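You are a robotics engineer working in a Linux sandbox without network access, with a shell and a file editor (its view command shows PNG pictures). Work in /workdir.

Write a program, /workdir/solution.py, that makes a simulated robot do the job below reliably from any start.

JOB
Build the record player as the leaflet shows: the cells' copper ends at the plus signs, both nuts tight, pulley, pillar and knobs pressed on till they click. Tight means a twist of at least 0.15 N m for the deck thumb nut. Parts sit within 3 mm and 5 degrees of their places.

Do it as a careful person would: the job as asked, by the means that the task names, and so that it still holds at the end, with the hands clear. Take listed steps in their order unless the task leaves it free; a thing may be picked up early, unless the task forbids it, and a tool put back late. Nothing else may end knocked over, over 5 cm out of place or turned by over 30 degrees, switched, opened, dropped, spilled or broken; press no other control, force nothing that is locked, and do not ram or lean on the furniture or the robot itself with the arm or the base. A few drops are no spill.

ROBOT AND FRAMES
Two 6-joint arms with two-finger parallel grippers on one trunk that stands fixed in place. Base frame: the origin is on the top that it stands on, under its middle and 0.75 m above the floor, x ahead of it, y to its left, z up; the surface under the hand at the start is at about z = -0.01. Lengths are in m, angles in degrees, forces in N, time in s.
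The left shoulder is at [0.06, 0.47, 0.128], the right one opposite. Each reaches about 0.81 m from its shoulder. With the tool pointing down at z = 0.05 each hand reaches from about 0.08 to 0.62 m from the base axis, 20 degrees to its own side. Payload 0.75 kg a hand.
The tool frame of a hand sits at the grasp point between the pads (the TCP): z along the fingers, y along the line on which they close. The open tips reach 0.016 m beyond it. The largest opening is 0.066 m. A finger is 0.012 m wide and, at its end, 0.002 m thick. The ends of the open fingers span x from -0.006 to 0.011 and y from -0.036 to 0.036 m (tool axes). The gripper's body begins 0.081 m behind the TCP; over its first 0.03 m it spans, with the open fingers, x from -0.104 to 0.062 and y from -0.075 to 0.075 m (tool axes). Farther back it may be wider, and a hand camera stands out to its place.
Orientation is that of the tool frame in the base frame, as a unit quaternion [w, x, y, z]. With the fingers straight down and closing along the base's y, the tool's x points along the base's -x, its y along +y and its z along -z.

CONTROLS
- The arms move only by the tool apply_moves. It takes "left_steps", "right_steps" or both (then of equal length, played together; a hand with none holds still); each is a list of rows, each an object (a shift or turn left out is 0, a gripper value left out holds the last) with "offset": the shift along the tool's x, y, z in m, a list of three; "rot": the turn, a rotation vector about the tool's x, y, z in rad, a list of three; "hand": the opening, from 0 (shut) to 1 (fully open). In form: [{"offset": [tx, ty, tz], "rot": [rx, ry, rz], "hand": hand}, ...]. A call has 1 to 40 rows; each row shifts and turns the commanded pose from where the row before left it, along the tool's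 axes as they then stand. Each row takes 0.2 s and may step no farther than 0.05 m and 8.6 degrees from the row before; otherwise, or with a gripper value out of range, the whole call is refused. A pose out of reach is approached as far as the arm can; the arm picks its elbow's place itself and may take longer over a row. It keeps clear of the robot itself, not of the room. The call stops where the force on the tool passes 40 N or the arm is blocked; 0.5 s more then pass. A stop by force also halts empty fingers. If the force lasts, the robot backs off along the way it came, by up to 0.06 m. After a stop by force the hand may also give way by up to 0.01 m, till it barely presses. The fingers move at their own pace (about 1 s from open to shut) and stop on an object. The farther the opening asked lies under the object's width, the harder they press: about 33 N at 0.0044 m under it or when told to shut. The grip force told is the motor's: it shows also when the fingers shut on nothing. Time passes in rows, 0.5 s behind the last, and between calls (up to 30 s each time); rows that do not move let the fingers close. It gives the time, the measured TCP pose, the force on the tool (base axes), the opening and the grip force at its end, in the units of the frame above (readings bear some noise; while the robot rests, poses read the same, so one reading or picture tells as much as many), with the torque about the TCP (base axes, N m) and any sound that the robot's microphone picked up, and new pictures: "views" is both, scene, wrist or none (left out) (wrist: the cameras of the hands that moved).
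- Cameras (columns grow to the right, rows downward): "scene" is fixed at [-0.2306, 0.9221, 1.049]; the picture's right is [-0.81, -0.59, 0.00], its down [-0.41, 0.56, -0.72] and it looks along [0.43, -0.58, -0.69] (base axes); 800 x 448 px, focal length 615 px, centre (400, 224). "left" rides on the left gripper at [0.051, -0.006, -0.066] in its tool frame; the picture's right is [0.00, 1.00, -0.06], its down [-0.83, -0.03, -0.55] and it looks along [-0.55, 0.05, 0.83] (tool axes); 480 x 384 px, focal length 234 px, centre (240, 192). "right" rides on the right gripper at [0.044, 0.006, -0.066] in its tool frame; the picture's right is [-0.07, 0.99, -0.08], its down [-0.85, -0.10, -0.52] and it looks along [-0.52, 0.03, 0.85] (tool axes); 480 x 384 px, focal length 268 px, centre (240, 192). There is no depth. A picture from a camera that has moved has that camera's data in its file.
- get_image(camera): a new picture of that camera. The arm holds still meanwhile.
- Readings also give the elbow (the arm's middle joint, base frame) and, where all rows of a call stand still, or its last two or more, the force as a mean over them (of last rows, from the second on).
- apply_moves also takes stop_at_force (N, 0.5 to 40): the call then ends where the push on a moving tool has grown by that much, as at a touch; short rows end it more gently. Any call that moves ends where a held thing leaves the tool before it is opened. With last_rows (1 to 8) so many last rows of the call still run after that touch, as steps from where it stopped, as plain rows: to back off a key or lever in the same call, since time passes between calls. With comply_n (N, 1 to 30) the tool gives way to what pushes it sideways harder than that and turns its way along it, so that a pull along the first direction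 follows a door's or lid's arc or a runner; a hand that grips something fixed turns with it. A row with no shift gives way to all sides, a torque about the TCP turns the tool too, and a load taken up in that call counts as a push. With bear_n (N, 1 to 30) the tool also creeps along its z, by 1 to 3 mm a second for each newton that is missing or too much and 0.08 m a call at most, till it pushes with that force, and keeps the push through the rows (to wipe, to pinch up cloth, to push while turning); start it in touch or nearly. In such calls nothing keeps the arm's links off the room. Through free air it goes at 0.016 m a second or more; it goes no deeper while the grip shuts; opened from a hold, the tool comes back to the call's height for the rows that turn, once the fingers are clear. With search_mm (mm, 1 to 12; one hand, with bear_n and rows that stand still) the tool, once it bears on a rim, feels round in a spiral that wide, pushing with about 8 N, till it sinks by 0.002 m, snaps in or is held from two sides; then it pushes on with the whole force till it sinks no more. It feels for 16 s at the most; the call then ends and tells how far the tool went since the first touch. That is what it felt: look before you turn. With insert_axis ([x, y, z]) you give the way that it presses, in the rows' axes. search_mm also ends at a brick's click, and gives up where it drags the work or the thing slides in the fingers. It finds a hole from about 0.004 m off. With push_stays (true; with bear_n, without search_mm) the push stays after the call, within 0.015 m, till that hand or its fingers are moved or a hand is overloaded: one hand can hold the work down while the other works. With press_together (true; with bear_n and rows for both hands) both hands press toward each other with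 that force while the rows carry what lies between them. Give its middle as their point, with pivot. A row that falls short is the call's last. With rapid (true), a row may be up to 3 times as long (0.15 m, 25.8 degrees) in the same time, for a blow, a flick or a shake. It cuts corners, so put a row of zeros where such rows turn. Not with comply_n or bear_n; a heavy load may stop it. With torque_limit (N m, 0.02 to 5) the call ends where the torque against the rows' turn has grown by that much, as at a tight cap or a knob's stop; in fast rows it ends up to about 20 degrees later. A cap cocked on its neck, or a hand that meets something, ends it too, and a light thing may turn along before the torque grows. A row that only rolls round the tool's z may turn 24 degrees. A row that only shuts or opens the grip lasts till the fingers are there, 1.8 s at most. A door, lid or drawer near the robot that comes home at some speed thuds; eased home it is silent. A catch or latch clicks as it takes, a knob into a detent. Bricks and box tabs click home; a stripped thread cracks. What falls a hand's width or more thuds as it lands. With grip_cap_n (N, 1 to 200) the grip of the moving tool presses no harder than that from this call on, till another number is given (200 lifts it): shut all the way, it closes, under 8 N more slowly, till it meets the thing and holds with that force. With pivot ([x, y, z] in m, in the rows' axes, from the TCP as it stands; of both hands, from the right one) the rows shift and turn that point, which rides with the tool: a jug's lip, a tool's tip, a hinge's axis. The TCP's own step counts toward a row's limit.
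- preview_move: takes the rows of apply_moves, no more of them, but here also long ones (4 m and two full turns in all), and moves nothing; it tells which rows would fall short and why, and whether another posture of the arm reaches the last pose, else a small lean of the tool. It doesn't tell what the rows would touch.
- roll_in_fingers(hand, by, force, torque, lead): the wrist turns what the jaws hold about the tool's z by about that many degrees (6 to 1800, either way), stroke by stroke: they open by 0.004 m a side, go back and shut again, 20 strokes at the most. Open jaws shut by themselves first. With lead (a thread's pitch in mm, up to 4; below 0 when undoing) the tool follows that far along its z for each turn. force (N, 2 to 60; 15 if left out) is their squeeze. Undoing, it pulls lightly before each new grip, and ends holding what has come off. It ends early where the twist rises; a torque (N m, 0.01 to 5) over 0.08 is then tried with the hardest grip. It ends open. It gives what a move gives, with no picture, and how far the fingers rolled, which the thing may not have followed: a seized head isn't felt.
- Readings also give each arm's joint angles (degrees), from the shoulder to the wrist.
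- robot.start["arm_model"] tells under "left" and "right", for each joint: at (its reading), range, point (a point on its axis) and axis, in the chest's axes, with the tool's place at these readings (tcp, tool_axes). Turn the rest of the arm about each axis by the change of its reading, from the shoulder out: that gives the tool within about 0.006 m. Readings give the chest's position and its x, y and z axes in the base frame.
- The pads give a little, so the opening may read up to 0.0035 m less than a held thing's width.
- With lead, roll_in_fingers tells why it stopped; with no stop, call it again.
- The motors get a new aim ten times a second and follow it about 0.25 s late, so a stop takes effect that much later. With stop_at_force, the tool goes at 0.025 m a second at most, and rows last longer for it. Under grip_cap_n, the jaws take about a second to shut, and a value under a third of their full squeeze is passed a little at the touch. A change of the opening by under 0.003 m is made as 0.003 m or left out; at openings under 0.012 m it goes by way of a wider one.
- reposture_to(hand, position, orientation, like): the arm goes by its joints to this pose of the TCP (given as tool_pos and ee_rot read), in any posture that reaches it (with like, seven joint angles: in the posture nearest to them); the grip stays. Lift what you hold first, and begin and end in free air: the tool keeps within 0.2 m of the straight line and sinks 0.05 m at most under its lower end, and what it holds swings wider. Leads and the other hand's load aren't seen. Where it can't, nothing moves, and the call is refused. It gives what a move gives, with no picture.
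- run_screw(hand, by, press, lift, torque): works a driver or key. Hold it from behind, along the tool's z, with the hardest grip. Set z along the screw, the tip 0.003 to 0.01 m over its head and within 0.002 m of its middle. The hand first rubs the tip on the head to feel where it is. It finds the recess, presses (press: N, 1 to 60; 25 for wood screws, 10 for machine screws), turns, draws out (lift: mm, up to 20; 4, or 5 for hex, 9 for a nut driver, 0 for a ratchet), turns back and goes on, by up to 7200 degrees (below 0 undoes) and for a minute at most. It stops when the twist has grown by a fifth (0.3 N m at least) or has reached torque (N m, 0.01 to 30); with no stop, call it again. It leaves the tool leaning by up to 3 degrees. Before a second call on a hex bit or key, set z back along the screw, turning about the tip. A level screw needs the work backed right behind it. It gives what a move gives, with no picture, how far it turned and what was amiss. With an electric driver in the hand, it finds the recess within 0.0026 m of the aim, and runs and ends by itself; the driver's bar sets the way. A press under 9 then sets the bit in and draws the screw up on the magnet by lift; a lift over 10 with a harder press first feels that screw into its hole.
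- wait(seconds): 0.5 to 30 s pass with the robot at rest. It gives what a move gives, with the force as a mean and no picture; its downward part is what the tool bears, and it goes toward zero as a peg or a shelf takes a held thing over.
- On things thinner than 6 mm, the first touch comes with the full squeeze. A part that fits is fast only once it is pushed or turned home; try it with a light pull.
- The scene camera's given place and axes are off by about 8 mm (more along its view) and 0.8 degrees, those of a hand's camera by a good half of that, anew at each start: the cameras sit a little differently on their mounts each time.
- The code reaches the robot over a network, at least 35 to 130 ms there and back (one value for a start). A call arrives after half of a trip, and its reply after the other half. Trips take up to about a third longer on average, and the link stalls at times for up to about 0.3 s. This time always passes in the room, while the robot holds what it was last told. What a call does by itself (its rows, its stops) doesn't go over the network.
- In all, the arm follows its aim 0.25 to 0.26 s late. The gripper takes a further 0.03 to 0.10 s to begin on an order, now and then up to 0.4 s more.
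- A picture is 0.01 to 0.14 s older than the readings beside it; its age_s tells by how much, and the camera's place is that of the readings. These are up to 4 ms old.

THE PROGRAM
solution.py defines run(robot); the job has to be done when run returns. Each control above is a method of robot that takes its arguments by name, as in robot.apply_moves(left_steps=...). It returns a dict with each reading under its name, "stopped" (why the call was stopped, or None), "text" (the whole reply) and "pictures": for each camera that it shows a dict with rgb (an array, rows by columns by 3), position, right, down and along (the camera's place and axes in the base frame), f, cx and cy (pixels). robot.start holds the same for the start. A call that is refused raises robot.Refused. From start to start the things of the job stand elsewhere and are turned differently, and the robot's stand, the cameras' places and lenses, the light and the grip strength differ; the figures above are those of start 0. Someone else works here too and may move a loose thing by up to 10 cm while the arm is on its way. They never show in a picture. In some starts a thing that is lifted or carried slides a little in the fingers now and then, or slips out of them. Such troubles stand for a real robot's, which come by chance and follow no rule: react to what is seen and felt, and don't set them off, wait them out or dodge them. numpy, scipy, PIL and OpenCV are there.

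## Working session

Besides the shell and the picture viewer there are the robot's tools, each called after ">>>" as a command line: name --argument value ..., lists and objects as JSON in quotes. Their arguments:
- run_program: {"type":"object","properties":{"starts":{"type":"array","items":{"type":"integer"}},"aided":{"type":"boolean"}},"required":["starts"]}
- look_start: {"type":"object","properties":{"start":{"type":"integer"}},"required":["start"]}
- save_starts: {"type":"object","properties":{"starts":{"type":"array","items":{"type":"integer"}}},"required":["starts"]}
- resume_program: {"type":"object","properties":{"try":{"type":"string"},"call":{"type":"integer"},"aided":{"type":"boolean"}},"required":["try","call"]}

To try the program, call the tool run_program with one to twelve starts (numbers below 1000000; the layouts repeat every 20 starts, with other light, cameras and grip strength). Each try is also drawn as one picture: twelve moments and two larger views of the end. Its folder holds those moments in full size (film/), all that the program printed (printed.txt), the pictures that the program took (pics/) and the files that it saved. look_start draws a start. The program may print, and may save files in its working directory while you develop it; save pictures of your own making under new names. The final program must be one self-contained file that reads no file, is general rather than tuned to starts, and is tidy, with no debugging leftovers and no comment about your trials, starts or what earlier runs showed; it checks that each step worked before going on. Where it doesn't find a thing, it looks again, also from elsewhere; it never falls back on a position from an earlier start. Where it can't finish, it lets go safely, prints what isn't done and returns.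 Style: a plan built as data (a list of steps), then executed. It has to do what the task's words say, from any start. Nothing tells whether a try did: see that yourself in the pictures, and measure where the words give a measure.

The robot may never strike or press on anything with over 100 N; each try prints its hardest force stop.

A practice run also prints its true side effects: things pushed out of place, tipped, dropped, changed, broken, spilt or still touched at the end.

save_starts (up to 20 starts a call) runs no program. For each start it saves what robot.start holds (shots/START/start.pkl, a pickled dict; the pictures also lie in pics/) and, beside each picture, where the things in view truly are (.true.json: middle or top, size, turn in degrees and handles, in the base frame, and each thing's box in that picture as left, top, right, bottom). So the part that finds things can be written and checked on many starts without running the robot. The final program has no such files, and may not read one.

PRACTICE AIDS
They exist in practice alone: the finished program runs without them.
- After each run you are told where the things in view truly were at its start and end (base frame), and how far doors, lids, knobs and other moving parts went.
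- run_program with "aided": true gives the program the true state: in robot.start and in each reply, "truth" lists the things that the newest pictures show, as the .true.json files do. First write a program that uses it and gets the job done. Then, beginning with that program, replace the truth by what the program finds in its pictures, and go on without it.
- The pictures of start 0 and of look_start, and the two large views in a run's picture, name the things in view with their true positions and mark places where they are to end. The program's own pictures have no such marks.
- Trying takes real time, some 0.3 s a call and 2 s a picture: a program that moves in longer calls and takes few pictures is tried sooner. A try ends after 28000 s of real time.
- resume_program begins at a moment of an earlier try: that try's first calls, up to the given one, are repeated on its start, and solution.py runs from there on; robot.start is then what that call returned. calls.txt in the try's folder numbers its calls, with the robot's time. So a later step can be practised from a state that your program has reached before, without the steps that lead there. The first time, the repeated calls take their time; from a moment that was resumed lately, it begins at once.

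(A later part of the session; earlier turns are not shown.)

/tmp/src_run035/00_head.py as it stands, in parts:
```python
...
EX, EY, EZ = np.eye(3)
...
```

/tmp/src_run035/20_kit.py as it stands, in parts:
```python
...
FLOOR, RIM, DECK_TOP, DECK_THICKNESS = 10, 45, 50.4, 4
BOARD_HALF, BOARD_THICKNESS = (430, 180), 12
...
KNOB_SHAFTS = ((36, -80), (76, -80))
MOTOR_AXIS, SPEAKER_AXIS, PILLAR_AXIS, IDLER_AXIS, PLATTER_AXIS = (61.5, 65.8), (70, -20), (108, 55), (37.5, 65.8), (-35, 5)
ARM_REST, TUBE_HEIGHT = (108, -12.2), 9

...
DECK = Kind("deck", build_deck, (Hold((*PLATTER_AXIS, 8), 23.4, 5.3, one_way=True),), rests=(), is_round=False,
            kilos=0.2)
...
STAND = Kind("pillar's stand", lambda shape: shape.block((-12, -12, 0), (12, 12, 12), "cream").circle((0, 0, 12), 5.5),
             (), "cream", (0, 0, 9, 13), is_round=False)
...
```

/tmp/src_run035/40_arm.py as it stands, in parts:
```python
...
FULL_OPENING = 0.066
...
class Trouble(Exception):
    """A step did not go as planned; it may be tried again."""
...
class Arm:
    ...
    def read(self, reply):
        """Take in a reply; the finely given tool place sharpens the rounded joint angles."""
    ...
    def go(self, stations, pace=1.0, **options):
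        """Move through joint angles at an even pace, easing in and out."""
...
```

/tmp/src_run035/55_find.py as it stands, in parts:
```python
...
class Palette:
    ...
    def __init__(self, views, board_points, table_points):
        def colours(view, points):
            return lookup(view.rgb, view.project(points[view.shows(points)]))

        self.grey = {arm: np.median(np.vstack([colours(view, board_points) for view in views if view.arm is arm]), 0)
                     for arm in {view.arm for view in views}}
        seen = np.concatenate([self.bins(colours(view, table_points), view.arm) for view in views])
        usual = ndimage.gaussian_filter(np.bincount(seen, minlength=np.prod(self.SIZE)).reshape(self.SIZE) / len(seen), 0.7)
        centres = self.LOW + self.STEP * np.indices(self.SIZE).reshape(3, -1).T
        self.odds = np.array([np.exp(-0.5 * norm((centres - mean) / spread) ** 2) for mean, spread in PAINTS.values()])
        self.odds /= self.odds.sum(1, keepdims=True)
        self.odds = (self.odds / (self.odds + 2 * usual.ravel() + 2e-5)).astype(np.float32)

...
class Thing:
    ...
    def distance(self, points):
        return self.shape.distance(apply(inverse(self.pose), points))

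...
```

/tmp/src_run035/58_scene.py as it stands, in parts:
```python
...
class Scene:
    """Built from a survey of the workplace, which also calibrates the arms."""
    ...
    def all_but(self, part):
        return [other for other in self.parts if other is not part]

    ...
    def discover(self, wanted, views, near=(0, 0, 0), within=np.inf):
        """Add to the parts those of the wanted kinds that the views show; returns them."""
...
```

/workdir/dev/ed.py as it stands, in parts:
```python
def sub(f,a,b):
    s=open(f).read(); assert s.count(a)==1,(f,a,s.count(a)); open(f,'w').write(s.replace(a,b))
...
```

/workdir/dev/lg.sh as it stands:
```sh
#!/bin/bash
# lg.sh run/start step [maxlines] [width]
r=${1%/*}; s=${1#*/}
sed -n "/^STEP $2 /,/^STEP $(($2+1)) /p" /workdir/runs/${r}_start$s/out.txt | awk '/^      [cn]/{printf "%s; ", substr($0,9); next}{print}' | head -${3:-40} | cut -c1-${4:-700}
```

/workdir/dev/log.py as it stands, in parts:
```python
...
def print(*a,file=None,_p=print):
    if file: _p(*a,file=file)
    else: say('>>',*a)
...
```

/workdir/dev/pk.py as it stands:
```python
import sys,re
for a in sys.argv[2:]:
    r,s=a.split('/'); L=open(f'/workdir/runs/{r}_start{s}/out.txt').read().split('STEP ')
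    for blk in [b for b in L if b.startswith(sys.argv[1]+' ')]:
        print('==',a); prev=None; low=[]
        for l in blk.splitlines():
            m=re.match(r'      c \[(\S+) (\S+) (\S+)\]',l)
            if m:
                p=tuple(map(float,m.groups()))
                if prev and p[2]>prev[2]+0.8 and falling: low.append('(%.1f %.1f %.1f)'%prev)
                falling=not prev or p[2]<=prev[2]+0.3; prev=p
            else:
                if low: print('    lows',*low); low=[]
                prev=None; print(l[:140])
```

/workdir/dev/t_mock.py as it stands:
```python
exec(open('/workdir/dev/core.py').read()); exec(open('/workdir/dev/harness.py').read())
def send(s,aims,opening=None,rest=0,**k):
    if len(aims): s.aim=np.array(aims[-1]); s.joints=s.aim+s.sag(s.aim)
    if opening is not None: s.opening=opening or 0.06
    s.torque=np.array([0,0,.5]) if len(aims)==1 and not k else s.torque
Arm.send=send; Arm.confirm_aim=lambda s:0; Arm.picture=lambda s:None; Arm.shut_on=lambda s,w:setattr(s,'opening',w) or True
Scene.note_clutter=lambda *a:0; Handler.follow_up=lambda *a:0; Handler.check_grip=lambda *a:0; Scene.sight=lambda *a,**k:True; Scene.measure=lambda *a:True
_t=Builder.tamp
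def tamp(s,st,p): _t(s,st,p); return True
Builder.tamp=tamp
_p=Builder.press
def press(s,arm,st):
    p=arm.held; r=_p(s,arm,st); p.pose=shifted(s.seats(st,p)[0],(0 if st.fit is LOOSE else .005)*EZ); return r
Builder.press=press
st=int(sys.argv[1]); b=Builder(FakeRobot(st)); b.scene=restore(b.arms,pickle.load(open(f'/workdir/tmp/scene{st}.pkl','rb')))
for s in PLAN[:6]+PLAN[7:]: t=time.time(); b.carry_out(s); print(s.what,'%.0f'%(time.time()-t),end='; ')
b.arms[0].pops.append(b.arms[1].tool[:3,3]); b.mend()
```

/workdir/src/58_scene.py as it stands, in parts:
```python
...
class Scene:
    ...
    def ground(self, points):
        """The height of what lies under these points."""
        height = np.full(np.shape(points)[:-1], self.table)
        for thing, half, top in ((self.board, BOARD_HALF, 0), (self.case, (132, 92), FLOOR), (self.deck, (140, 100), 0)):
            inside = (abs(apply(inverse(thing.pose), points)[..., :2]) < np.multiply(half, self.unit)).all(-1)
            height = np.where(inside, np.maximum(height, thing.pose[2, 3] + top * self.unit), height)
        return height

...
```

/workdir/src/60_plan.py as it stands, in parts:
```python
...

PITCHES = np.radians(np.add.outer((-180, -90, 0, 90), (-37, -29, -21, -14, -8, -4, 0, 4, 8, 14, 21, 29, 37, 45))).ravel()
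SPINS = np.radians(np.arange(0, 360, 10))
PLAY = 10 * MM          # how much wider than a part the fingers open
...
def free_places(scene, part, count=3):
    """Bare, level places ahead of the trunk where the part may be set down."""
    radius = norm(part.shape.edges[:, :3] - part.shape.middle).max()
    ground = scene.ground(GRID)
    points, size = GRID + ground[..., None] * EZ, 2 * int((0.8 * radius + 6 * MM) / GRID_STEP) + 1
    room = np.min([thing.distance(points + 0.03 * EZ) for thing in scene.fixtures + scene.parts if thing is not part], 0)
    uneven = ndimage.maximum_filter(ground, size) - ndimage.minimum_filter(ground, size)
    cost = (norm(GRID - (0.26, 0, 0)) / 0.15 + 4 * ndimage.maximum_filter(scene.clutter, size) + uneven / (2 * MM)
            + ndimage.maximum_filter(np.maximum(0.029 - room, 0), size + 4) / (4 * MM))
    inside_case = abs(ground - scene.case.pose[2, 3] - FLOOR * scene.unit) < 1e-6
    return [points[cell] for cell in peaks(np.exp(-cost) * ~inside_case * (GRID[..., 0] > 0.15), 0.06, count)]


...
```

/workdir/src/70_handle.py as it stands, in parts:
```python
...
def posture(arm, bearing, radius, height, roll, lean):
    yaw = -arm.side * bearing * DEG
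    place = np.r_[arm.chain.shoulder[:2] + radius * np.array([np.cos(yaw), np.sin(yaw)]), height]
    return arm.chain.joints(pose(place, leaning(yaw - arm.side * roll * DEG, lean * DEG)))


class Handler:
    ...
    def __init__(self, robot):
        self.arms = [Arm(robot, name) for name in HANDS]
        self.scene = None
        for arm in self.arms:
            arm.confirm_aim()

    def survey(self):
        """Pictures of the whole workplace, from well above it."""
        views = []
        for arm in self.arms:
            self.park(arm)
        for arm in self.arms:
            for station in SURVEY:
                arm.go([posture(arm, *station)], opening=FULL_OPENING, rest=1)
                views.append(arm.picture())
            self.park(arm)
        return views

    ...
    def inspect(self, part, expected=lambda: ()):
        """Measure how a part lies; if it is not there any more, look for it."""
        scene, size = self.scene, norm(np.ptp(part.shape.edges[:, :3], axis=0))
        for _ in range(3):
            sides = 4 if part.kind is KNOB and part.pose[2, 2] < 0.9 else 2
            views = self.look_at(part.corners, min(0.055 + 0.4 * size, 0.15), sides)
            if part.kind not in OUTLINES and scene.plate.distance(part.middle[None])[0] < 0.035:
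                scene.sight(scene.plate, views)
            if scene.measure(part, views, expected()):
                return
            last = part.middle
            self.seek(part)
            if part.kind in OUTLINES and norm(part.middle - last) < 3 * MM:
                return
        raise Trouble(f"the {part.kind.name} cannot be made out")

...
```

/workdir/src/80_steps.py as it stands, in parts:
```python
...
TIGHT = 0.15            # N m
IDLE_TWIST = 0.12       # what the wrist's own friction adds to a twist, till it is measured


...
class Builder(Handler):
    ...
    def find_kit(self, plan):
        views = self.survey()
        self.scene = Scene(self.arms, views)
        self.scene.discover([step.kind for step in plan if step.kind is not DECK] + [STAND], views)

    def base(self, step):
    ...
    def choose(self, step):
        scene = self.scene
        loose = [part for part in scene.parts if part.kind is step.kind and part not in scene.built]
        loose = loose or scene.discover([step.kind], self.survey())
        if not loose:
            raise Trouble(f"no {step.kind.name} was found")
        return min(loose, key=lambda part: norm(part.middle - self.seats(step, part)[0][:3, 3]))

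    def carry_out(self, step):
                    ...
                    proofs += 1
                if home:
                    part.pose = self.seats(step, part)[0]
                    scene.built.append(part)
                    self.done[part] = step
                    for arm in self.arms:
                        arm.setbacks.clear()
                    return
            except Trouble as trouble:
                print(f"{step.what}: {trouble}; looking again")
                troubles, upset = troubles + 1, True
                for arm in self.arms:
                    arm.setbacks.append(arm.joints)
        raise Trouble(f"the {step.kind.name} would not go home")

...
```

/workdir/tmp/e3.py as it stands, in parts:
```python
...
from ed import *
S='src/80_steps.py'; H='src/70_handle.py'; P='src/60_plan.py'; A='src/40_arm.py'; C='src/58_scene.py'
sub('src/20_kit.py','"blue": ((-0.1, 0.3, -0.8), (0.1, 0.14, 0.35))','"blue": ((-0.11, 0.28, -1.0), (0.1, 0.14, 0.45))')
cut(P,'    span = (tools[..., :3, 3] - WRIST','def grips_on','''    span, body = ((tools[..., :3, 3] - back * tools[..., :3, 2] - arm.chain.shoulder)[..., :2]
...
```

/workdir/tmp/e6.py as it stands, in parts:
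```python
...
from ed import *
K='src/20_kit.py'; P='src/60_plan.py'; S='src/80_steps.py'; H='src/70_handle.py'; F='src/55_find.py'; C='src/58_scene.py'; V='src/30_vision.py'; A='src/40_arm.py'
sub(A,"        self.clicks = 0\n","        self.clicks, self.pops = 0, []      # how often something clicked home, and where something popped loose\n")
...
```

```bash
cd /workdir && cat > tmp/e.py <<'E'
exec(open('/workdir/dev/ed.py').read())
sub('src/20_kit.py','''MOTOR_AXIS, SPEAKER_AXIS, PILLAR_AXIS, IDLER_AXIS, PLATTER_AXIS = (61.5, 65.8), (70, -20), (108, 55), (37.5, 65.8), (-35, 5)
''','''MOTOR_AXIS, SPEAKER_AXIS = (61.5, 65.8), (70, -20)
PILLAR_AXIS, IDLER_AXIS, PLATTER_AXIS = (108, 55), (37.5, 65.8), (-35, 5)
''')
sub('src/55_find.py','''        usual = ndimage.gaussian_filter(np.bincount(seen, minlength=np.prod(self.SIZE)).reshape(self.SIZE) / len(seen), 0.7)
''','''        counts = np.bincount(seen, minlength=np.prod(self.SIZE)).reshape(self.SIZE)
        usual = ndimage.gaussian_filter(counts / len(seen), 0.7)
''')
sub('src/58_scene.py','''        for thing, half, top in ((self.board, BOARD_HALF, 0), (self.case, (132, 92), FLOOR), (self.deck, (140, 100), 0)):
''','''        floors = (self.board, BOARD_HALF, 0), (self.case, (132, 92), FLOOR), (self.deck, (140, 100), 0)
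        for thing, half, top in floors:
''')
sub('src/60_plan.py','''PITCHES = np.radians(np.add.outer((-180, -90, 0, 90), (-37, -29, -21, -14, -8, -4, 0, 4, 8, 14, 21, 29, 37, 45))).ravel()
''','''SLANTS = (-37, -29, -21, -14, -8, -4, 0, 4, 8, 14, 21, 29, 37, 45)
PITCHES = np.radians(np.add.outer((-180, -90, 0, 90), SLANTS)).ravel()
''')
sub('src/60_plan.py','''    room = np.min([thing.distance(points + 0.03 * EZ) for thing in scene.fixtures + scene.parts if thing is not part], 0)
''','''    room = np.min([thing.distance(points + 0.03 * EZ) for thing in scene.fixtures + scene.all_but(part)], 0)
''')
f='src/70_handle.py'
sub(f,'''    def survey(self):
        """Pictures of the whole workplace, from well above it."""
        views = []
''','''    def survey(self):
        """Pictures of the whole workplace from well above it, each time from other heights."""
        views, rise = [], next(self.survey_rises)
''')
sub(f,'''                arm.go([posture(arm, *station)], opening=FULL_OPENING, rest=1)''','''                arm.go([posture(arm, *np.add(station, (0, 0, rise, 0, 0)))], opening=FULL_OPENING, rest=1)''')
sub(f,'''        self.scene = None
''','''        self.scene = None
        self.survey_rises = itertools.cycle((0.0, 0.02, 0.01))
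''')
f='src/80_steps.py'
sub(f,'''        views = self.survey()
        self.scene = Scene(self.arms, views)
        self.scene.discover([step.kind for step in plan if step.kind is not DECK] + [STAND], views)
''','''        for _ in range(3):
            try:
                views = self.survey()
                self.scene = Scene(self.arms, views)
                return self.scene.discover([step.kind for step in plan if step.kind is not DECK] + [STAND], views)
            except SETBACKS as trouble:
                print(f"Surveying: {trouble}; looking again")
        raise Trouble("the kit cannot be made out")
''')
sub(f,'''        loose = loose or scene.discover([step.kind], self.survey())
''','''        for _ in range(3):
            loose = loose or scene.discover([step.kind], self.survey())
''')
sub(f,'''            except Trouble as trouble:
                print(f"{step.what}''','''            except SETBACKS as trouble:
                print(f"{step.what}''')
sub(f,'''    except Trouble as trouble:
        print(f"Gave up''','''    except SETBACKS as trouble:
        print(f"Gave up''')
sub(f,'''IDLE_TWIST = 0.12 ''','''SETBACKS = (Trouble, ValueError)    # a picture with too little in it can leave a fit without a solution
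IDLE_TWIST = 0.12 ''')
s=open(f).read()
l='SETBACKS = (Trouble, ValueError)    # a picture with too little in it can leave a fit without a solution\n'
s=s.replace(l,'').replace("till it is measured\n","till it is measured\n"+l); open(f,'w').write(s)
E
python3 tmp/e.py; awk 'length>120{print FILENAME": "FNR": "length}' src/*.py; sed -n 50,60p src/80_steps.py; python3 dev/t_mock.py 4 2>&1 | tail -8; rm -rf /tmp/src_run036; cp -r src /tmp/src_run036; bash dev/build.sh dev/harness.py dev/log.py full.py
```

```text
PITCH = 1.0 * MM        # of the studs' thread
TIGHT = 0.15            # N m
IDLE_TWIST = 0.12       # what the wrist's own friction adds to a twist, till it is measured
SETBACKS = (Trouble, ValueError)    # a picture with too little in it can leave a fit without a solution


def rolled(tool, roll):
    """The tool turned about the line from the wrist to the point between the pads."""
    return tool @ turned(np.eye(4), turn(unit(BETWEEN_PADS + WRIST_TO_TCP * EZ) * roll), BETWEEN_PADS)

speaker in its ring 1; motor in its ring 1; first cell, copper end at the plus sign 1; second cell, copper end at the plus sign 1; deck over the studs 1; first nut tight 2; pillar pressed in 1; pulley pressed on 1; first knob pressed on 1; second knob pressed on 1; idler on its pin 1; platter on its boss 1; tone arm on the pillar and in its rest 1; counterweight on the tone arm 1; 
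```

```bash
cd /workdir && sed -i 's/SETBACKS = (Trouble, ValueError)    #/MISHAPS = (Trouble, ValueError)     #/; s/SETBACKS/MISHAPS/' src/80_steps.py && grep -n MISHAPS src/*.py && rm -rf /tmp/src_run036; cp -r src /tmp/src_run036; bash dev/build.sh dev/harness.py dev/log.py full.py; python3 -c "import ast;ast.parse(open('solution.py').read())"
```

```text
src/80_steps.py:54:MISHAPS = (Trouble, ValueError)     # a picture with too little in it can leave a fit without a solution
src/80_steps.py:75:            except MISHAPS as trouble:
src/80_steps.py:147:            except MISHAPS as trouble:
src/80_steps.py:369:    except MISHAPS as trouble:
```

>>> run_program --starts '[90,91,92,93,94,95,96,97,98,99]' --aided true

```text
start 90: the program ran to its end; ended at 1752 s after 1154 calls; force stops 0; side effects: none; picture: runs/036_start90/film.png
truly, at the start (base frame, m): record player case middle [0.422, 0.003, 0.036], turned -86.0 degrees; turntable motor middle [0.253, -0.208, 0.031], turned -86.0 degrees; small loudspeaker middle [0.33, -0.472, 0.007], turned -42.0 degrees; baby cell middle [0.268, 0.138, 0.018], turned 115.0 degrees; baby cell middle [0.152, 0.048, 0.006], turned 127.0 degrees; deck plate middle [0.351, 0.292, 0.03], turned -174.0 degrees; idler wheel middle [0.34, -0.255, 0.01], turned -86.0 degrees; turntable platter middle [0.461, -0.261, 0.017], turned -34.0 degrees; tone arm middle [0.292, -0.022, 0.014], turned -176.0 degrees; counterweight middle [0.212, 0.016, 0.014], turned -157.0 degrees; deck thumb nut middle [0.374, -0.399, 0.011], turned -139.0 degrees; deck thumb nut middle [0.506, -0.411, 0.011], turned -81.0 degrees; motor pulley middle [0.33, -0.192, 0.011], turned -86.0 degrees; tone arm pillar middle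 [0.346, -0.324, 0.028], turned 161.0 degrees; push-on control cap middle [0.194, -0.315, 0.004], turned 95.0 degrees; push-on control cap middle [0.438, -0.385, 0.013], turned -20.0 degrees
truly, at the end (base frame, m): record player case middle [0.419, 0.005, 0.036], turned -84.0 degrees; deck plate middle [0.42, 0.004, 0.067], turned -84.0 degrees; idler wheel middle [0.488, -0.026, 0.065], turned -108.0 degrees; turntable platter middle [0.421, 0.039, 0.072], turned -27.0 degrees; tone arm middle [0.445, -0.099, 0.08], turned -85.0 degrees; counterweight middle [0.507, -0.094, 0.079], turned 95.0 degrees; deck thumb nut middle [0.351, -0.123, 0.061], turned -167.0 degrees; deck thumb nut middle [0.488, 0.132, 0.061], turned -40.0 degrees; motor pulley middle [0.49, -0.049, 0.065], turned -111.0 degrees; tone arm pillar middle [0.484, -0.096, 0.066], turned 156.0 degrees; push-on control cap middle [0.345, -0.039, 0.066], turned -146.0 degrees; push-on control cap middle [0.349, -0.078, 0.066], turned -84.0 degrees

start 91: the program ran to its end; ended at 2570 s after 1701 calls; force stops 0; side effects: none; picture: runs/036_start91/film.png
truly, at the start (base frame, m): record player case middle [0.41, 0.043, 0.034], turned -96.0 degrees; turntable motor middle [0.2, -0.139, 0.029], turned -98.0 degrees; small loudspeaker middle [0.125, -0.217, 0.006], turned -109.0 degrees; baby cell middle [0.147, 0.124, 0.004], turned 138.0 degrees; baby cell middle [0.148, 0.075, 0.004], turned 61.0 degrees; deck plate middle [0.396, 0.318, 0.028], turned 172.0 degrees; idler wheel middle [0.267, -0.225, 0.008], turned -104.0 degrees; turntable platter middle [0.398, -0.208, 0.016], turned -75.0 degrees; tone arm middle [0.278, 0.033, 0.012], turned 172.0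 degrees; counterweight middle [0.291, 0.149, 0.012], turned 17.0 degrees; deck thumb nut middle [0.314, -0.397, -0.002], turned -51.0 degrees; deck thumb nut middle [0.455, -0.362, 0.009], turned 113.0 degrees; motor pulley middle [0.279, -0.14, 0.009], turned -98.0 degrees; tone arm pillar middle [0.293, -0.263, 0.023], turned 153.0 degrees; push-on control cap middle [0.149, -0.353, 0.011], turned 36.0 degrees; push-on control cap middle [0.273, -0.338, 0.011], turned 100.0 degrees
truly, at the end (base frame, m): record player case middle [0.409, 0.043, 0.034], turned -96.0 degrees; deck plate middle [0.408, 0.044, 0.065], turned -96.0 degrees; idler wheel middle [0.469, 0.002, 0.063], turned -148.0 degrees; turntable platter middle [0.417, 0.078, 0.07], turned -131.0 degrees; tone arm middle [0.412, -0.062, 0.078], turned -96.0 degrees; counterweight middle [0.475, -0.068, 0.077], turned -96.0 degrees; deck thumb nut middle [0.5, 0.154, 0.059], turned -129.0 degrees; deck thumb nut middle [0.318, -0.067, 0.059], turned -124.0 degrees; motor pulley middle [0.467, -0.022, 0.063], turned -164.0 degrees; tone arm pillar middle [0.452, -0.066, 0.064], turned 128.0 degrees; push-on control cap middle [0.323, -0.022, 0.064], turned -59.0 degrees; push-on control cap middle [0.327, 0.017, 0.064], turned 64.0 degrees

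start 92: the program ran to its end; ended at 2435 s after 1550 calls; force stops 0; side effects: none; picture: runs/036_start92/film.png
truly, at the start (base frame, m): record player case middle [0.416, 0.002, 0.037], turned -92.0 degrees; turntable motor middle [0.232, -0.179, 0.032], turned -92.0 degrees; small loudspeaker middle [0.196, -0.301, 0.02], turned -113.0 degrees; baby cell middle [0.166, 0.143, 0.008], turned -85.0 degrees; baby cell middle [0.201, 0.028, 0.019], turned 22.0 degrees; deck plate middle [0.378, 0.287, 0.031], turned -177.0 degrees; idler wheel middle [0.31, -0.234, 0.012], turned -92.0 degrees; turntable platter middle [0.455, -0.248, 0.019], turned -93.0 degrees; tone arm middle [0.291, -0.007, 0.016], turned 178.0 degrees; counterweight middle [0.146, 0.065, 0.004], turned -36.0 degrees; deck thumb nut middle [0.378, -0.381, 0.013], turned -67.0 degrees; deck thumb nut middle [0.426, -0.433, 0.002], turned -91.0 degrees; motor pulley middle [0.307, -0.173, 0.013], turned -92.0 degrees; tone arm pillar middle [0.282, -0.291, 0.026], turned -160.0 degrees; push-on control cap middle [0.263, -0.418, 0.006], turned -18.0 degrees; push-on control cap middle [0.332, -0.417, 0.003], turned 65.0 degrees
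truly, at the end (base frame, m): record player case middle [0.414, 0.004, 0.037], turned -91.0 degrees; deck plate middle [0.413, 0.005, 0.066], turned -91.0 degrees; idler wheel middle [0.474, -0.031, 0.065], turned -34.0 degrees; turntable platter middle [0.419, 0.038, 0.072], turned -45.0 degrees; tone arm middle [0.425, -0.096, 0.079], turned -92.0 degrees; counterweight middle [0.485, -0.098, 0.078], turned -92.0 degrees; deck thumb nut middle [0.335, -0.109, 0.061], turned 91.0 degrees; deck thumb nut middle [0.493, 0.118, 0.061], turned 102.0 degrees; motor pulley middle [0.475, -0.055, 0.065], turned -5.0 degrees; tone arm pillar middle [0.463, -0.097, 0.066], turned 178.0 degrees; push-on control cap middle [0.337, -0.065, 0.066], turned 103.0 degrees; push-on control cap middle [0.337, -0.027, 0.066], turned -87.0 degrees

start 93: the program ran to its end; ended at 2011 s after 1228 calls; force stops 0; side effects: none; picture: runs/036_start93/film.png
truly, at the start (base frame, m): record player case middle [0.407, -0.019, 0.042], turned -79.0 degrees; turntable motor middle [0.264, -0.248, 0.037], turned -79.0 degrees; small loudspeaker middle [0.285, -0.497, 0.013], turned 77.0 degrees; baby cell middle [0.242, 0.027, 0.024], turned -152.0 degrees; baby cell middle [0.232, -0.039, 0.024], turned 101.0 degrees; deck plate middle [0.281, 0.251, 0.036], turned -165.0 degrees; idler wheel middle [0.481, -0.37, 0.016], turned 132.0 degrees; turntable platter middle [0.483, -0.263, 0.024], turned 167.0 degrees; tone arm middle [0.147, 0.032, 0.014], turned 41.0 degrees; counterweight middle [0.128, -0.089, 0.008], turned 119.0 degrees; deck thumb nut middle [0.464, -0.431, 0.017], turned 64.0 degrees; deck thumb nut middle [0.595, -0.381, 0.017],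 turned 169.0 degrees; motor pulley middle [0.339, -0.223, 0.017], turned -79.0 degrees; tone arm pillar middle [0.392, -0.334, 0.031], turned 83.0 degrees; push-on control cap middle [0.276, -0.385, 0.019], turned 27.0 degrees; push-on control cap middle [0.447, -0.396, 0.019], turned -67.0 degrees
truly, at the end (base frame, m): record player case middle [0.406, -0.019, 0.042], turned -79.0 degrees; deck plate middle [0.404, -0.018, 0.073], turned -79.0 degrees; idler wheel middle [0.475, -0.042, 0.071], turned -177.0 degrees; turntable platter middle [0.403, 0.017, 0.079], turned -151.0 degrees; tone arm middle [0.438, -0.119, 0.086], turned -80.0 degrees; counterweight middle [0.5, -0.108, 0.086], turned 100.0 degrees; deck thumb nut middle [0.349, -0.152, 0.067], turned -145.0 degrees; deck thumb nut middle [0.462, 0.114, 0.067], turned 108.0 degrees; motor pulley middle [0.48, -0.066, 0.071], turned -101.0 degrees; tone arm pillar middle [0.477, -0.112, 0.072], turned 92.0 degrees; push-on control cap middle [0.334, -0.067, 0.072], turned 75.0 degrees; push-on control cap middle [0.341, -0.106, 0.072], turned -47.0 degrees

start 94: the program ran to its end; ended at 1748 s after 1097 calls; force stops 0; side effects: none; picture: runs/036_start94/film.png
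truly, at the start (base frame, m): record player case middle [0.327, 0.038, 0.036], turned -104.0 degrees; turntable motor middle [0.098, -0.107, 0.032], turned -104.0 degrees; small loudspeaker middle [0.088, -0.19, 0.019], turned 40.0 degrees; baby cell middle [0.047, 0.19, 0.006], turned 63.0 degrees; baby cell middle [0.16, 0.096, 0.018], turned 76.0 degrees; deck plate middle [0.36, 0.309, 0.03], turned 176.0 degrees; idler wheel middle [0.166, -0.181, 0.01], turned -104.0 degrees; turntable platter middle [0.271, -0.211, 0.018], turned -14.0 degrees; tone arm middle [0.196, 0.056, 0.014], turned 166.0 degrees; counterweight middle [0.121, 0.005, 0.014], turned -104.0 degrees; deck thumb nut middle [0.171, -0.289, 0.011], turned 32.0 degrees; deck thumb nut middle [0.294, -0.348, 0.011], turned 21.0 degrees; motor pulley middle [0.177, -0.117, 0.011], turned -104.0 degrees; tone arm pillar middle [0.154, -0.223, 0.025], turned -78.0 degrees; push-on control cap middle [0.035, -0.207, 0.013], turned -23.0 degrees; push-on control cap middle [0.2, -0.381, 0.001], turned 103.0 degrees
truly, at the end (base frame, m): record player case middle [0.326, 0.039, 0.036], turned -104.0 degrees; turntable motor middle [0.375, -0.036, 0.041], turned -139.0 degrees; deck plate middle [0.327, 0.038, 0.068], turned -104.0 degrees; idler wheel middle [0.38, -0.014, 0.066], turned 120.0 degrees; turntable platter middle [0.34, 0.071, 0.073], turned 50.0 degrees; tone arm middle [0.314, -0.069, 0.08], turned -104.0 degrees; counterweight middle [0.375, -0.084, 0.08], turned -105.0 degrees; deck thumb nut middle [0.218, -0.058, 0.062], turned 88.0 degrees; deck thumb nut middle [0.435, 0.136, 0.062], turned 93.0 degrees; motor pulley middle [0.375, -0.036, 0.066], turned 61.0 degrees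; tone arm pillar middle [0.353, -0.079, 0.067], turned -102.0 degrees; push-on control cap middle [0.241, 0.024, 0.067], turned -26.0 degrees; push-on control cap middle [0.231, -0.015, 0.067], turned 138.0 degrees

start 95: the program ran to its end; ended at 2007 s after 1338 calls; force stops 0; side effects: none; picture: runs/036_start95/film.png
truly, at the start (base frame, m): record player case middle [0.433, -0.011, 0.034], turned -91.0 degrees; turntable motor middle [0.24, -0.186, 0.029], turned -89.0 degrees; small loudspeaker middle [0.228, -0.298, 0.017], turned 103.0 degrees; baby cell middle [0.298, 0.059, 0.015], turned 93.0 degrees; baby cell middle [0.247, 0.023, 0.015], turned 91.0 degrees; deck plate middle [0.371, 0.292, 0.027], turned -179.0 degrees; idler wheel middle [0.323, -0.238, 0.008], turned -89.0 degrees; turntable platter middle [0.453, -0.251, 0.015], turned -131.0 degrees; tone arm middle [0.145, 0.04, 0.003], turned -138.0 degrees; counterweight middle [0.234, -0.073, 0.012], turned -89.0 degrees; deck thumb nut middle [0.363, -0.379, 0.009], turned 169.0 degrees; deck thumb nut middle [0.479, -0.353, 0.009], turned -16.0 degrees; motor pulley middle [0.318, -0.175, 0.009], turned -89.0 degrees; tone arm pillar middle [0.351, -0.296, 0.014], turned -117.0 degrees; push-on control cap middle [0.158, -0.372, -0.001], turned 79.0 degrees; push-on control cap middle [0.328, -0.426, -0.001], turned 76.0 degrees
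truly, at the end (base frame, m): record player case middle [0.43, -0.009, 0.034], turned -89.0 degrees; deck plate middle [0.43, -0.009, 0.064], turned -89.0 degrees; idler wheel middle [0.495, -0.045, 0.062], turned -18.0 degrees; turntable platter middle [0.435, 0.025, 0.07], turned -80.0 degrees; tone arm middle [0.446, -0.114, 0.077], turned -90.0 degrees; counterweight middle [0.507, -0.114, 0.077], turned -90.0 degrees; deck thumb nut middle [0.352, -0.129, 0.058], turned 18.0 degrees; deck thumb nut middle [0.509, 0.111, 0.058], turned -95.0 degrees; motor pulley middle [0.495, -0.068, 0.062], turned -74.0 degrees; tone arm pillar middle [0.485, -0.114, 0.063], turned -48.0 degrees; push-on control cap middle [0.353, -0.045, 0.063], turned -170.0 degrees; push-on control cap middle [0.353, -0.084, 0.063], turned 147.0 degrees

start 96: the program ran to its end; ended at 3363 s after 1644 calls; force stops 0; side effects: none; picture: runs/036_start96/film.png
truly, at the start (base frame, m): record player case middle [0.402, 0.003, 0.037], turned -105.0 degrees; turntable motor middle [0.181, -0.135, 0.032], turned -100.0 degrees; small loudspeaker middle [0.066, -0.267, 0.008], turned 169.0 degrees; baby cell middle [0.253, 0.202, 0.019], turned 165.0 degrees; baby cell middle [0.12, 0.113, 0.007], turned -41.0 degrees; deck plate middle [0.382, 0.325, 0.03], turned 165.0 degrees; idler wheel middle [0.254, -0.202, 0.011], turned -100.0 degrees; turntable platter middle [0.363, -0.221, 0.018], turned -13.0 degrees; tone arm middle [0.264, 0.035, 0.015], turned 170.0 degrees; counterweight middle [0.186, 0.075, 0.015], turned 161.0 degrees; deck thumb nut middle [0.339, -0.381, 0.012], turned 111.0 degrees; deck thumb nut middle [0.374, -0.354, 0.012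], turned 119.0 degrees; motor pulley middle [0.26, -0.138, 0.012], turned -100.0 degrees; tone arm pillar middle [0.264, -0.263, 0.019], turned -10.0 degrees; push-on control cap middle [0.178, -0.376, 0.002], turned 140.0 degrees; push-on control cap middle [0.428, -0.423, 0.002], turned 25.0 degrees
truly, at the end (base frame, m): record player case middle [0.4, 0.005, 0.037], turned -105.0 degrees; deck plate middle [0.399, 0.005, 0.068], turned -105.0 degrees; idler wheel middle [0.452, -0.047, 0.066], turned -134.0 degrees; turntable platter middle [0.413, 0.038, 0.073], turned -37.0 degrees; tone arm middle [0.387, -0.101, 0.08], turned -105.0 degrees; counterweight middle [0.447, -0.117, 0.08], turned 75.0 degrees; deck thumb nut middle [0.508, 0.1, 0.062], turned 158.0 degrees; deck thumb nut middle [0.292, -0.091, 0.062], turned -52.0 degrees; tone arm pillar middle [0.425, -0.111, 0.067], turned -33.0 degrees; push-on control cap middle [0.315, -0.009, 0.067], turned -18.0 degrees; push-on control cap middle [0.305, -0.047, 0.067], turned 80.0 degrees

start 97: the program ran to its end; ended at 2133 s after 1266 calls; force stops 0; side effects: none; picture: runs/036_start97/film.png
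truly, at the start (base frame, m): record player case middle [0.417, -0.015, 0.039], turned -84.0 degrees; turntable motor middle [0.255, -0.23, 0.034], turned -84.0 degrees; small loudspeaker middle [0.329, -0.41, 0.022], turned 97.0 degrees; baby cell middle [0.178, 0.06, 0.021], turned -171.0 degrees; baby cell middle [0.17, -0.052, 0.016], turned 179.0 degrees; deck plate middle [0.334, 0.262, 0.033], turned -174.0 degrees; idler wheel middle [0.344, -0.275, 0.013], turned -84.0 degrees; turntable platter middle [0.472, -0.244, 0.02], turned 9.0 degrees; tone arm middle [0.289, -0.044, 0.017], turned -174.0 degrees; counterweight middle [0.127, -0.006, 0.005], turned 67.0 degrees; deck thumb nut middle [0.404, -0.424, 0.014], turned 104.0 degrees; deck thumb nut middle [0.45, -0.426, 0.014], turned -155.0 degrees; motor pulley middle [0.332, -0.212, 0.014], turned -84.0 degrees; tone arm pillar middle [0.324, -0.343, 0.028], turned -127.0 degrees; push-on control cap middle [0.17, -0.345, 0.004], turned -48.0 degrees; push-on control cap middle [0.555, -0.376, 0.016], turned -10.0 degrees
truly, at the end (base frame, m): record player case middle [0.415, -0.015, 0.039], turned -83.0 degrees; deck plate middle [0.414, -0.014, 0.07], turned -83.0 degrees; idler wheel middle [0.483, -0.043, 0.068], turned -97.0 degrees; turntable platter middle [0.415, 0.021, 0.075], turned 36.0 degrees; tone arm middle [0.441, -0.118, 0.083], turned -83.0 degrees; counterweight middle [0.127, -0.006, 0.005], turned 67.0 degrees; deck thumb nut middle [0.35, -0.143, 0.064], turned -7.0 degrees; deck thumb nut middle [0.481, 0.113, 0.064], turned -74.0 degrees; motor pulley middle [0.487, -0.067, 0.068], turned -66.0 degrees; tone arm pillar middle [0.48, -0.113, 0.069], turned -110.0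 degrees; push-on control cap middle [0.341, -0.058, 0.069], turned 49.0 degrees; push-on control cap middle [0.345, -0.097, 0.069], turned 47.0 degrees

start 98: the program ran to its end; ended at 2681 s after 1484 calls; force stops 0; side effects: none; picture: runs/036_start98/film.png
truly, at the start (base frame, m): record player case middle [0.461, -0.015, 0.038], turned 103.0 degrees; turntable motor middle [0.279, -0.212, 0.033], turned -84.0 degrees; small loudspeaker middle [0.294, -0.457, 0.013], turned -11.0 degrees; baby cell middle [0.256, 0.132, 0.019], turned -91.0 degrees; baby cell middle [0.188, -0.004, 0.014], turned 14.0 degrees; deck plate middle [0.358, 0.284, 0.031], turned -174.0 degrees; idler wheel middle [0.387, -0.224, 0.012], turned 67.0 degrees; turntable platter middle [0.507, -0.253, 0.019], turned 26.0 degrees; tone arm middle [0.313, -0.024, 0.016], turned -174.0 degrees; counterweight middle [0.179, 0.126, 0.004], turned 175.0 degrees; deck thumb nut middle [0.421, -0.358, 0.013], turned -26.0 degrees; deck thumb nut middle [0.51, -0.374, 0.013], turned 22.0 degrees; motor pulley middle [0.356, -0.193, 0.013], turned -84.0 degrees; tone arm pillar middle [0.369, -0.3, 0.026], turned 152.0 degrees; push-on control cap middle [0.217, -0.372, 0.003], turned 136.0 degrees; push-on control cap middle [0.473, -0.432, 0.005], turned -54.0 degrees
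truly, at the end (base frame, m): record player case middle [0.46, -0.015, 0.038], turned 103.0 degrees; turntable motor middle [0.383, 0.029, 0.043], turned -139.0 degrees; deck plate middle [0.461, -0.016, 0.069], turned 103.0 degrees; idler wheel middle [0.389, 0.006, 0.067], turned 80.0 degrees; turntable platter middle [0.464, -0.05, 0.074], turned 50.0 degrees; tone arm middle [0.423, 0.085, 0.082], turned 104.0 degrees; counterweight middle [0.362, 0.07, 0.081], turned 103.0 degrees; deck thumb nut middle [0.511, 0.12, 0.063], turned 26.0 degrees; deck thumb nut middle [0.409, -0.151, 0.063], turned -84.0 degrees; motor pulley middle [0.383, 0.029, 0.067], turned -80.0 degrees; tone arm pillar middle [0.384, 0.075, 0.068], turned -14.0 degrees; push-on control cap middle [0.521, 0.075, 0.068], turned -165.0 degrees; push-on control cap middle [0.53, 0.037, 0.068], turned 65.0 degrees

start 99: the program ran to its end; ended at 2224 s after 1428 calls; force stops 0; side effects: none; picture: runs/036_start99/film.png
truly, at the start (base frame, m): record player case middle [0.437, 0.02, 0.037], turned -96.0 degrees; turntable motor middle [0.245, -0.171, 0.032], turned -88.0 degrees; small loudspeaker middle [0.176, -0.363, 0.008], turned -62.0 degrees; baby cell middle [0.156, 0.102, 0.007], turned 103.0 degrees; baby cell middle [0.202, 0.031, 0.018], turned -91.0 degrees; deck plate middle [0.362, 0.317, 0.03], turned -178.0 degrees; idler wheel middle [0.499, -0.356, 0.011], turned -124.0 degrees; turntable platter middle [0.473, -0.226, 0.018], turned 74.0 degrees; tone arm middle [0.293, 0.013, 0.015], turned -178.0 degrees; counterweight middle [0.293, 0.144, 0.015], turned 82.0 degrees; deck thumb nut middle [0.36, -0.373, 0.012], turned 36.0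 degrees; deck thumb nut middle [0.532, -0.363, 0.012], turned 38.0 degrees; motor pulley middle [0.324, -0.158, 0.012], turned -88.0 degrees; tone arm pillar middle [0.345, -0.263, 0.018], turned 83.0 degrees; push-on control cap middle [0.302, -0.427, 0.002], turned 146.0 degrees; push-on control cap middle [0.501, -0.404, 0.002], turned 144.0 degrees
truly, at the end (base frame, m): record player case middle [0.436, 0.021, 0.037], turned -96.0 degrees; deck plate middle [0.437, 0.021, 0.068], turned -96.0 degrees; idler wheel middle [0.498, -0.022, 0.066], turned -110.0 degrees; turntable platter middle [0.446, 0.055, 0.073], turned 29.0 degrees; tone arm middle [0.441, -0.086, 0.081], turned -96.0 degrees; counterweight middle [0.503, -0.093, 0.08], turned -95.0 degrees; deck thumb nut middle [0.344, -0.09, 0.062], turned -61.0 degrees; deck thumb nut middle [0.529, 0.133, 0.062], turned 100.0 degrees; motor pulley middle [0.495, -0.046, 0.066], turned -122.0 degrees; tone arm pillar middle [0.48, -0.09, 0.067], turned 127.0 degrees; push-on control cap middle [0.351, -0.045, 0.067], turned 101.0 degrees; push-on control cap middle [0.355, -0.006, 0.067], turned -92.0 degrees
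```

```bash
cd /workdir; python3 dev/brief.py 036 | sed 's/the held thing left the tool,!stopped in row [0-9]* ([a-z]* hand): the held thing left the tool; the comm[a-z]*/SLIPOUT/g'; grep -h 'Gave' runs/036*/out.txt
```

```text
[90] 5:T.05,T.04,T.28,T.26 | 6:T.02,T.08,T.08,T.10,T.26 | 9:pickr38 | 13:END 1154 t 1752.1 cpu 225
[91] 1:p3 | 3:FAIL cell 0.24#61,seek True [-8.7 -9.8 1.0]#65 | 5:T.05,T.05,T.27,T.32 | 6:SLIPOUT,FAIL nut 0.01#115,seek True [-19.2 -37.1 1.7]#119,nut 0.77 mv0 t11#121,pickl7,pickl0,T.02,T.02,T.04,T.29,T.27 | 8:FAIL pulley 0.00#152,seek True [-37.2 87.6 -0.1]#156,NOTIN,NOTIN,NOTIN,!the pulley did not find its seat,put,NOTIN,NOTIN,p5 | 14:put,p4 | 13:END 1701 t 2570.4 cpu 262
[92] 5:T.08,T.05,T.27,T.26 | 6:T.05,T.06,T.07,T.27,T.28 | 8:NOTIN,NOTIN,NOTIN,!the pulley did not find its seat,put,NOTIN,NOTIN,p5 | 9:knob 0.32 mv1 t0#148 | 10:knob 0.37 mv1 t90#155,pickr38 | 13:p3,FAIL tone 0.17#179,seek arm True [1.0 6.9 -1.8]#183,tone 0.55 mv0 t5#185,pickr5 | 13:END 1550 t 2435.2 cpu 289
[93] 5:T.04,T.06,T.27,T.28 | 6:p3,T.02,T.04,T.26 | 8:noclick | 9:!the knob is not where it was,FAIL knob 0.00#143,seek True [64.2 -29.4 0.3]#147 | 13:tone 0.35 mv4 t1#173,!the tone arm is not where it was,NOTIN | 13:END 1228 t 2010.5 cpu 219
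[94] 1:moto 0.35 mv0 t0#49 | 5:T.06,T.28,T.27 | 6:T.06,T.04,T.30,T.28 | 10:knob 0.28 mv1 t0#139 | 13:p5 | 13:END 1097 t 1748.2 cpu 210
[95] 0:!the speaker is not where it was,FAIL speaker 0.08#42,seek True [25.1 -62.3 -0.1]#46 | 5:T.03,T.05,T.28,T.35 | 6:T.09,T.12,T.10,T.12,T.12,T.08,T.26,T.29 | 7:pickr45 | 9:FAIL knob 0.26#146,seek True [0.0 -0.1 0.3]#150,knob 0.29 mv0 t0#152,pickr37 | 10:knob 0.37 mv0 t0#157 | 13:END 1338 t 2007.0 cpu 221
[96] 5:T.06,T.26,T.31 | 6:T.03,T.07,T.06,T.05,T.28,T.26 | 7:pill 0.34 mv1 t77#124,put,pickr45 | 8:NOTIN,noclick | 9:!out of the right arm's reach,!out of the right arm's reach,seek True [0.4 0.2 0.3]#164,knob 0.33 mv0 t0#166,!out of the right arm's reach,!out of the right arm's reach,seek True [-0.1 0.1 0.6]#184,!out of the right arm's reach,knob 0.37 mv0 t0#194,!out of the right arm's reach,seek True [0.2 -0.0 0.8]#204,!out of the right arm's reach,!out of the right arm's reach,seek True [0.3 0.2 0.6]#224,!out of the right arm's reach,!out of the right arm's reach,seek True [0.3 0.0 0.8]#244,knob 0.33 mv0 t0#246,!out of the right arm's reach,!out of the right arm's reach,seek True [0.0 -0.1 0.8]#264,knob 0.29 mv1 t8#266,!out of the right arm's reach,knob 0.32 mv0 t8#274,!out of the right arm's reach,seek True [0.8 1.1 1.1]#288,knob 0.31 mv0 t0#290,!out of the right arm's reach,knob 0.37 mv0 t0#298,!out of the right arm's reach,seek True [-0.1 -0.2 0.1]#308,pickr37,put | 13:END 1644 t 3362.5 cpu 575
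[97] 3:cell 0.84 mv2 t109#61 | 5:T.05,T.29,T.30 | 6:T.04,T.07,T.27,T.32 | 7:p4 | 8:p6 | 13:heard: pop,heard: snap,!no hand can press on the pillar,!no hand can press on the pillar,!no hand can press on the pillar,!no hand can press on the pillar,!no hand can press on the pillar,!no hand can press on the pillar,!no hand can press on the pillar,!no hand can press on the pillar,!no hand can press on the pillar,!no hand can press on the pillar,!no hand can press on the pillar,!no hand can press on the pillar,!no hand can press on the pillar,!no hand can press on the pillar,!no hand can press on the pillar,!no hand can press on the pillar,!no hand can press on the pillar,!no hand can press on the pillar,!no hand can press on the pillar,!the tone arm would not go home. Not done: tone arm on the pillar and i,END 1266 t 2133.1 cpu 215
[98] 0:spea 0.37 mv0 t57#37,put | 2:cell 0.73 mv0 t72#59 | 3:put | 4:pickl45 | 5:p7,T.03,T.06,T.31,T.28 | 6:T.05,T.08,T.27 | 8:p4 | 9:put,pickl45 | 10:put,p6 | 14:put,coun 0.56 mv4 t90#229,p3 | 13:END 1484 t 2681.0 cpu 352
[99] 5:T.01,T.04,T.30,T.26 | 6:T.08,T.05,T.04,T.26,T.30 | 7:pill 0.31 mv2 t82#122,put,pill 0.35 mv1 t90#130,pickl45,NOTIN,NOTIN,p3 | 8:p7 | 9:knob 0.28 mv0 t0#142 | 14:put | 13:END 1428 t 2223.5 cpu 237
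>> Gave up: the tone arm would not go home. Not done: tone arm on the pillar and in its rest; counterweight on the tone arm
```

```bash
cd /workdir && bash dev/lg.sh 036/97 13 16 2500; python3 dev/pk.py 9 036/96 | head -30 | cut -c1-250; grep -m3 -n "reach" runs/036_start96/out.txt
```

```text
STEP 13 tone arm on the pillar and in its rest call 1079 t 1698.0 real 3622
  measure tone arm  0.64 moved [-0.3 0.4 -0.7] tilt 0 pic 156
    follow [-0.0 -0.1 -0.1] 0.57 pic 157
  picked right lean 3 off [1.7 -0.1 -1.5] w 16.4/17.6 33N
    grip moved [-0.3 -0.1 0.0] [-0.2 -0.2 1.2] pic 158
    sight deck 0.72 [0.4 0.6 0.1]
    grip moved [0.1 0.1 0.1] [0.1 -0.1 -0.0] pic 159
    sight deck 0.72 [-0.5 -0.5 -0.3]
[0.1 0.4 1.5] 0 -2; [0.5 -1.3 0.5] 0 1; [-0.3 -0.2 -5.0] 0 -2;   IN pecks 1 at [-0.3 -0.2 -5.0] lean 5
[-0.1 -0.4 -7.9] 0 -1; [0.0 -0.6 -7.9] 0 2; [-0.1 -0.0 -9.9] +2 3; [-0.3 0.2 -10.9] 0 2; [-0.1 -0.3 -13.3] 0 1; [-0.0 0.1 -13.8] 0 1; [-0.1 -0.7 -14.4] +2 2; [-0.2 -0.7 -14.8] +2 3; [-0.2 -0.7 -14.8] +3 1; [-0.2 -0.7 -14.7] +2 0;    TEXT heard: pop
[-0.9 -1.0 -14.7] +2 1;   bore 7.0  went 9.7 left 3.0 F 1
[-0.9 -1.1 -14.7] 0 2;    TEXT heard: snap
  measure deck  0.67 moved [0.0 -0.0 0.2] tilt 0 pic 161
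>> tone arm on the pillar and in its rest: no hand can press on the pillar; looking again
  measure deck  0.62 moved [0.2 0.1 0.2] tilt 0 pic 163
  measure deck  0.65 moved [-0.1 0.0 0.1] tilt 0 pic 165
== 036/96
9 first knob pressed on call 1051 t 1618.2 real 3282
  measure knob  0.40 moved [0.1 -0.3 -0.4] tilt 0 pic 146
   TEXT right hand out of reach, approached as far as the arm can: row 20 (row 20: the arm would meet the robot's body; short by 0.023 m and
>> first knob pressed on: out of the right arm's reach; looking again
  measure deck  0.73 moved [-0.1 -0.0 0.2] tilt 0 pic 152
  measure knob  0.45 moved [-0.3 -0.1 0.1] tilt 0 pic 154
>> first knob pressed on: out of the right arm's reach; looking again
  measure deck  0.73 moved [0.1 -0.0 -0.2] tilt 0 pic 160
  find_again knob True moved [0.4 0.2 0.3] pic 164
  measure knob  0.33 moved [-0.1 -0.1 -0.3] tilt 0 pic 166
>> first knob pressed on: out of the right arm's reach; looking again
  measure deck  0.72 moved [-0.2 0.1 0.1] tilt 0 pic 172
  measure knob  0.39 moved [0.0 -0.0 -0.3] tilt 0 pic 174
>> first knob pressed on: out of the right arm's reach; looking again
  measure deck  0.74 moved [0.2 -0.1 -0.0] tilt 0 pic 180
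  find_again knob True moved [-0.1 0.1 0.6] pic 184
  measure knob  0.40 moved [-0.1 -0.1 -0.4] tilt 0 pic 186
>> first knob pressed on: out of the right arm's reach; looking again
  measure deck  0.74 moved [-0.0 0.1 0.0] tilt 0 pic 192
  measure knob  0.37 moved [-0.1 0.1 -0.4] tilt 0 pic 194
>> first knob pressed on: out of the right arm's reach; looking again
  measure deck  0.74 moved [0.0 -0.2 -0.1] tilt 0 pic 200
  find_again knob True moved [0.2 -0.0 0.8] pic 204
  measure knob  0.40 moved [-0.1 0.1 -0.5] tilt 0 pic 206
>> first knob pressed on: out of the right arm's reach; looking again
  measure deck  0.74 moved [-0.0 0.1 -0.1] tilt 0 pic 212
  measure knob  0.43 moved [-0.0 -0.2 -0.1] tilt 0 pic 214
>> first knob pressed on: out of the right arm's reach; looking again
  measure deck  0.74 moved [-0.3 0.1 0.2] tilt 0 pic 220
1:   TEXT every row is in reach
732:   TEXT right hand out of reach, approached as far as the arm can: row 20 (row 20: the arm would meet the robot's body; short by 0.023 m and 0.0 degrees)
733:>> first knob pressed on: out of the right arm's reach; looking again
```

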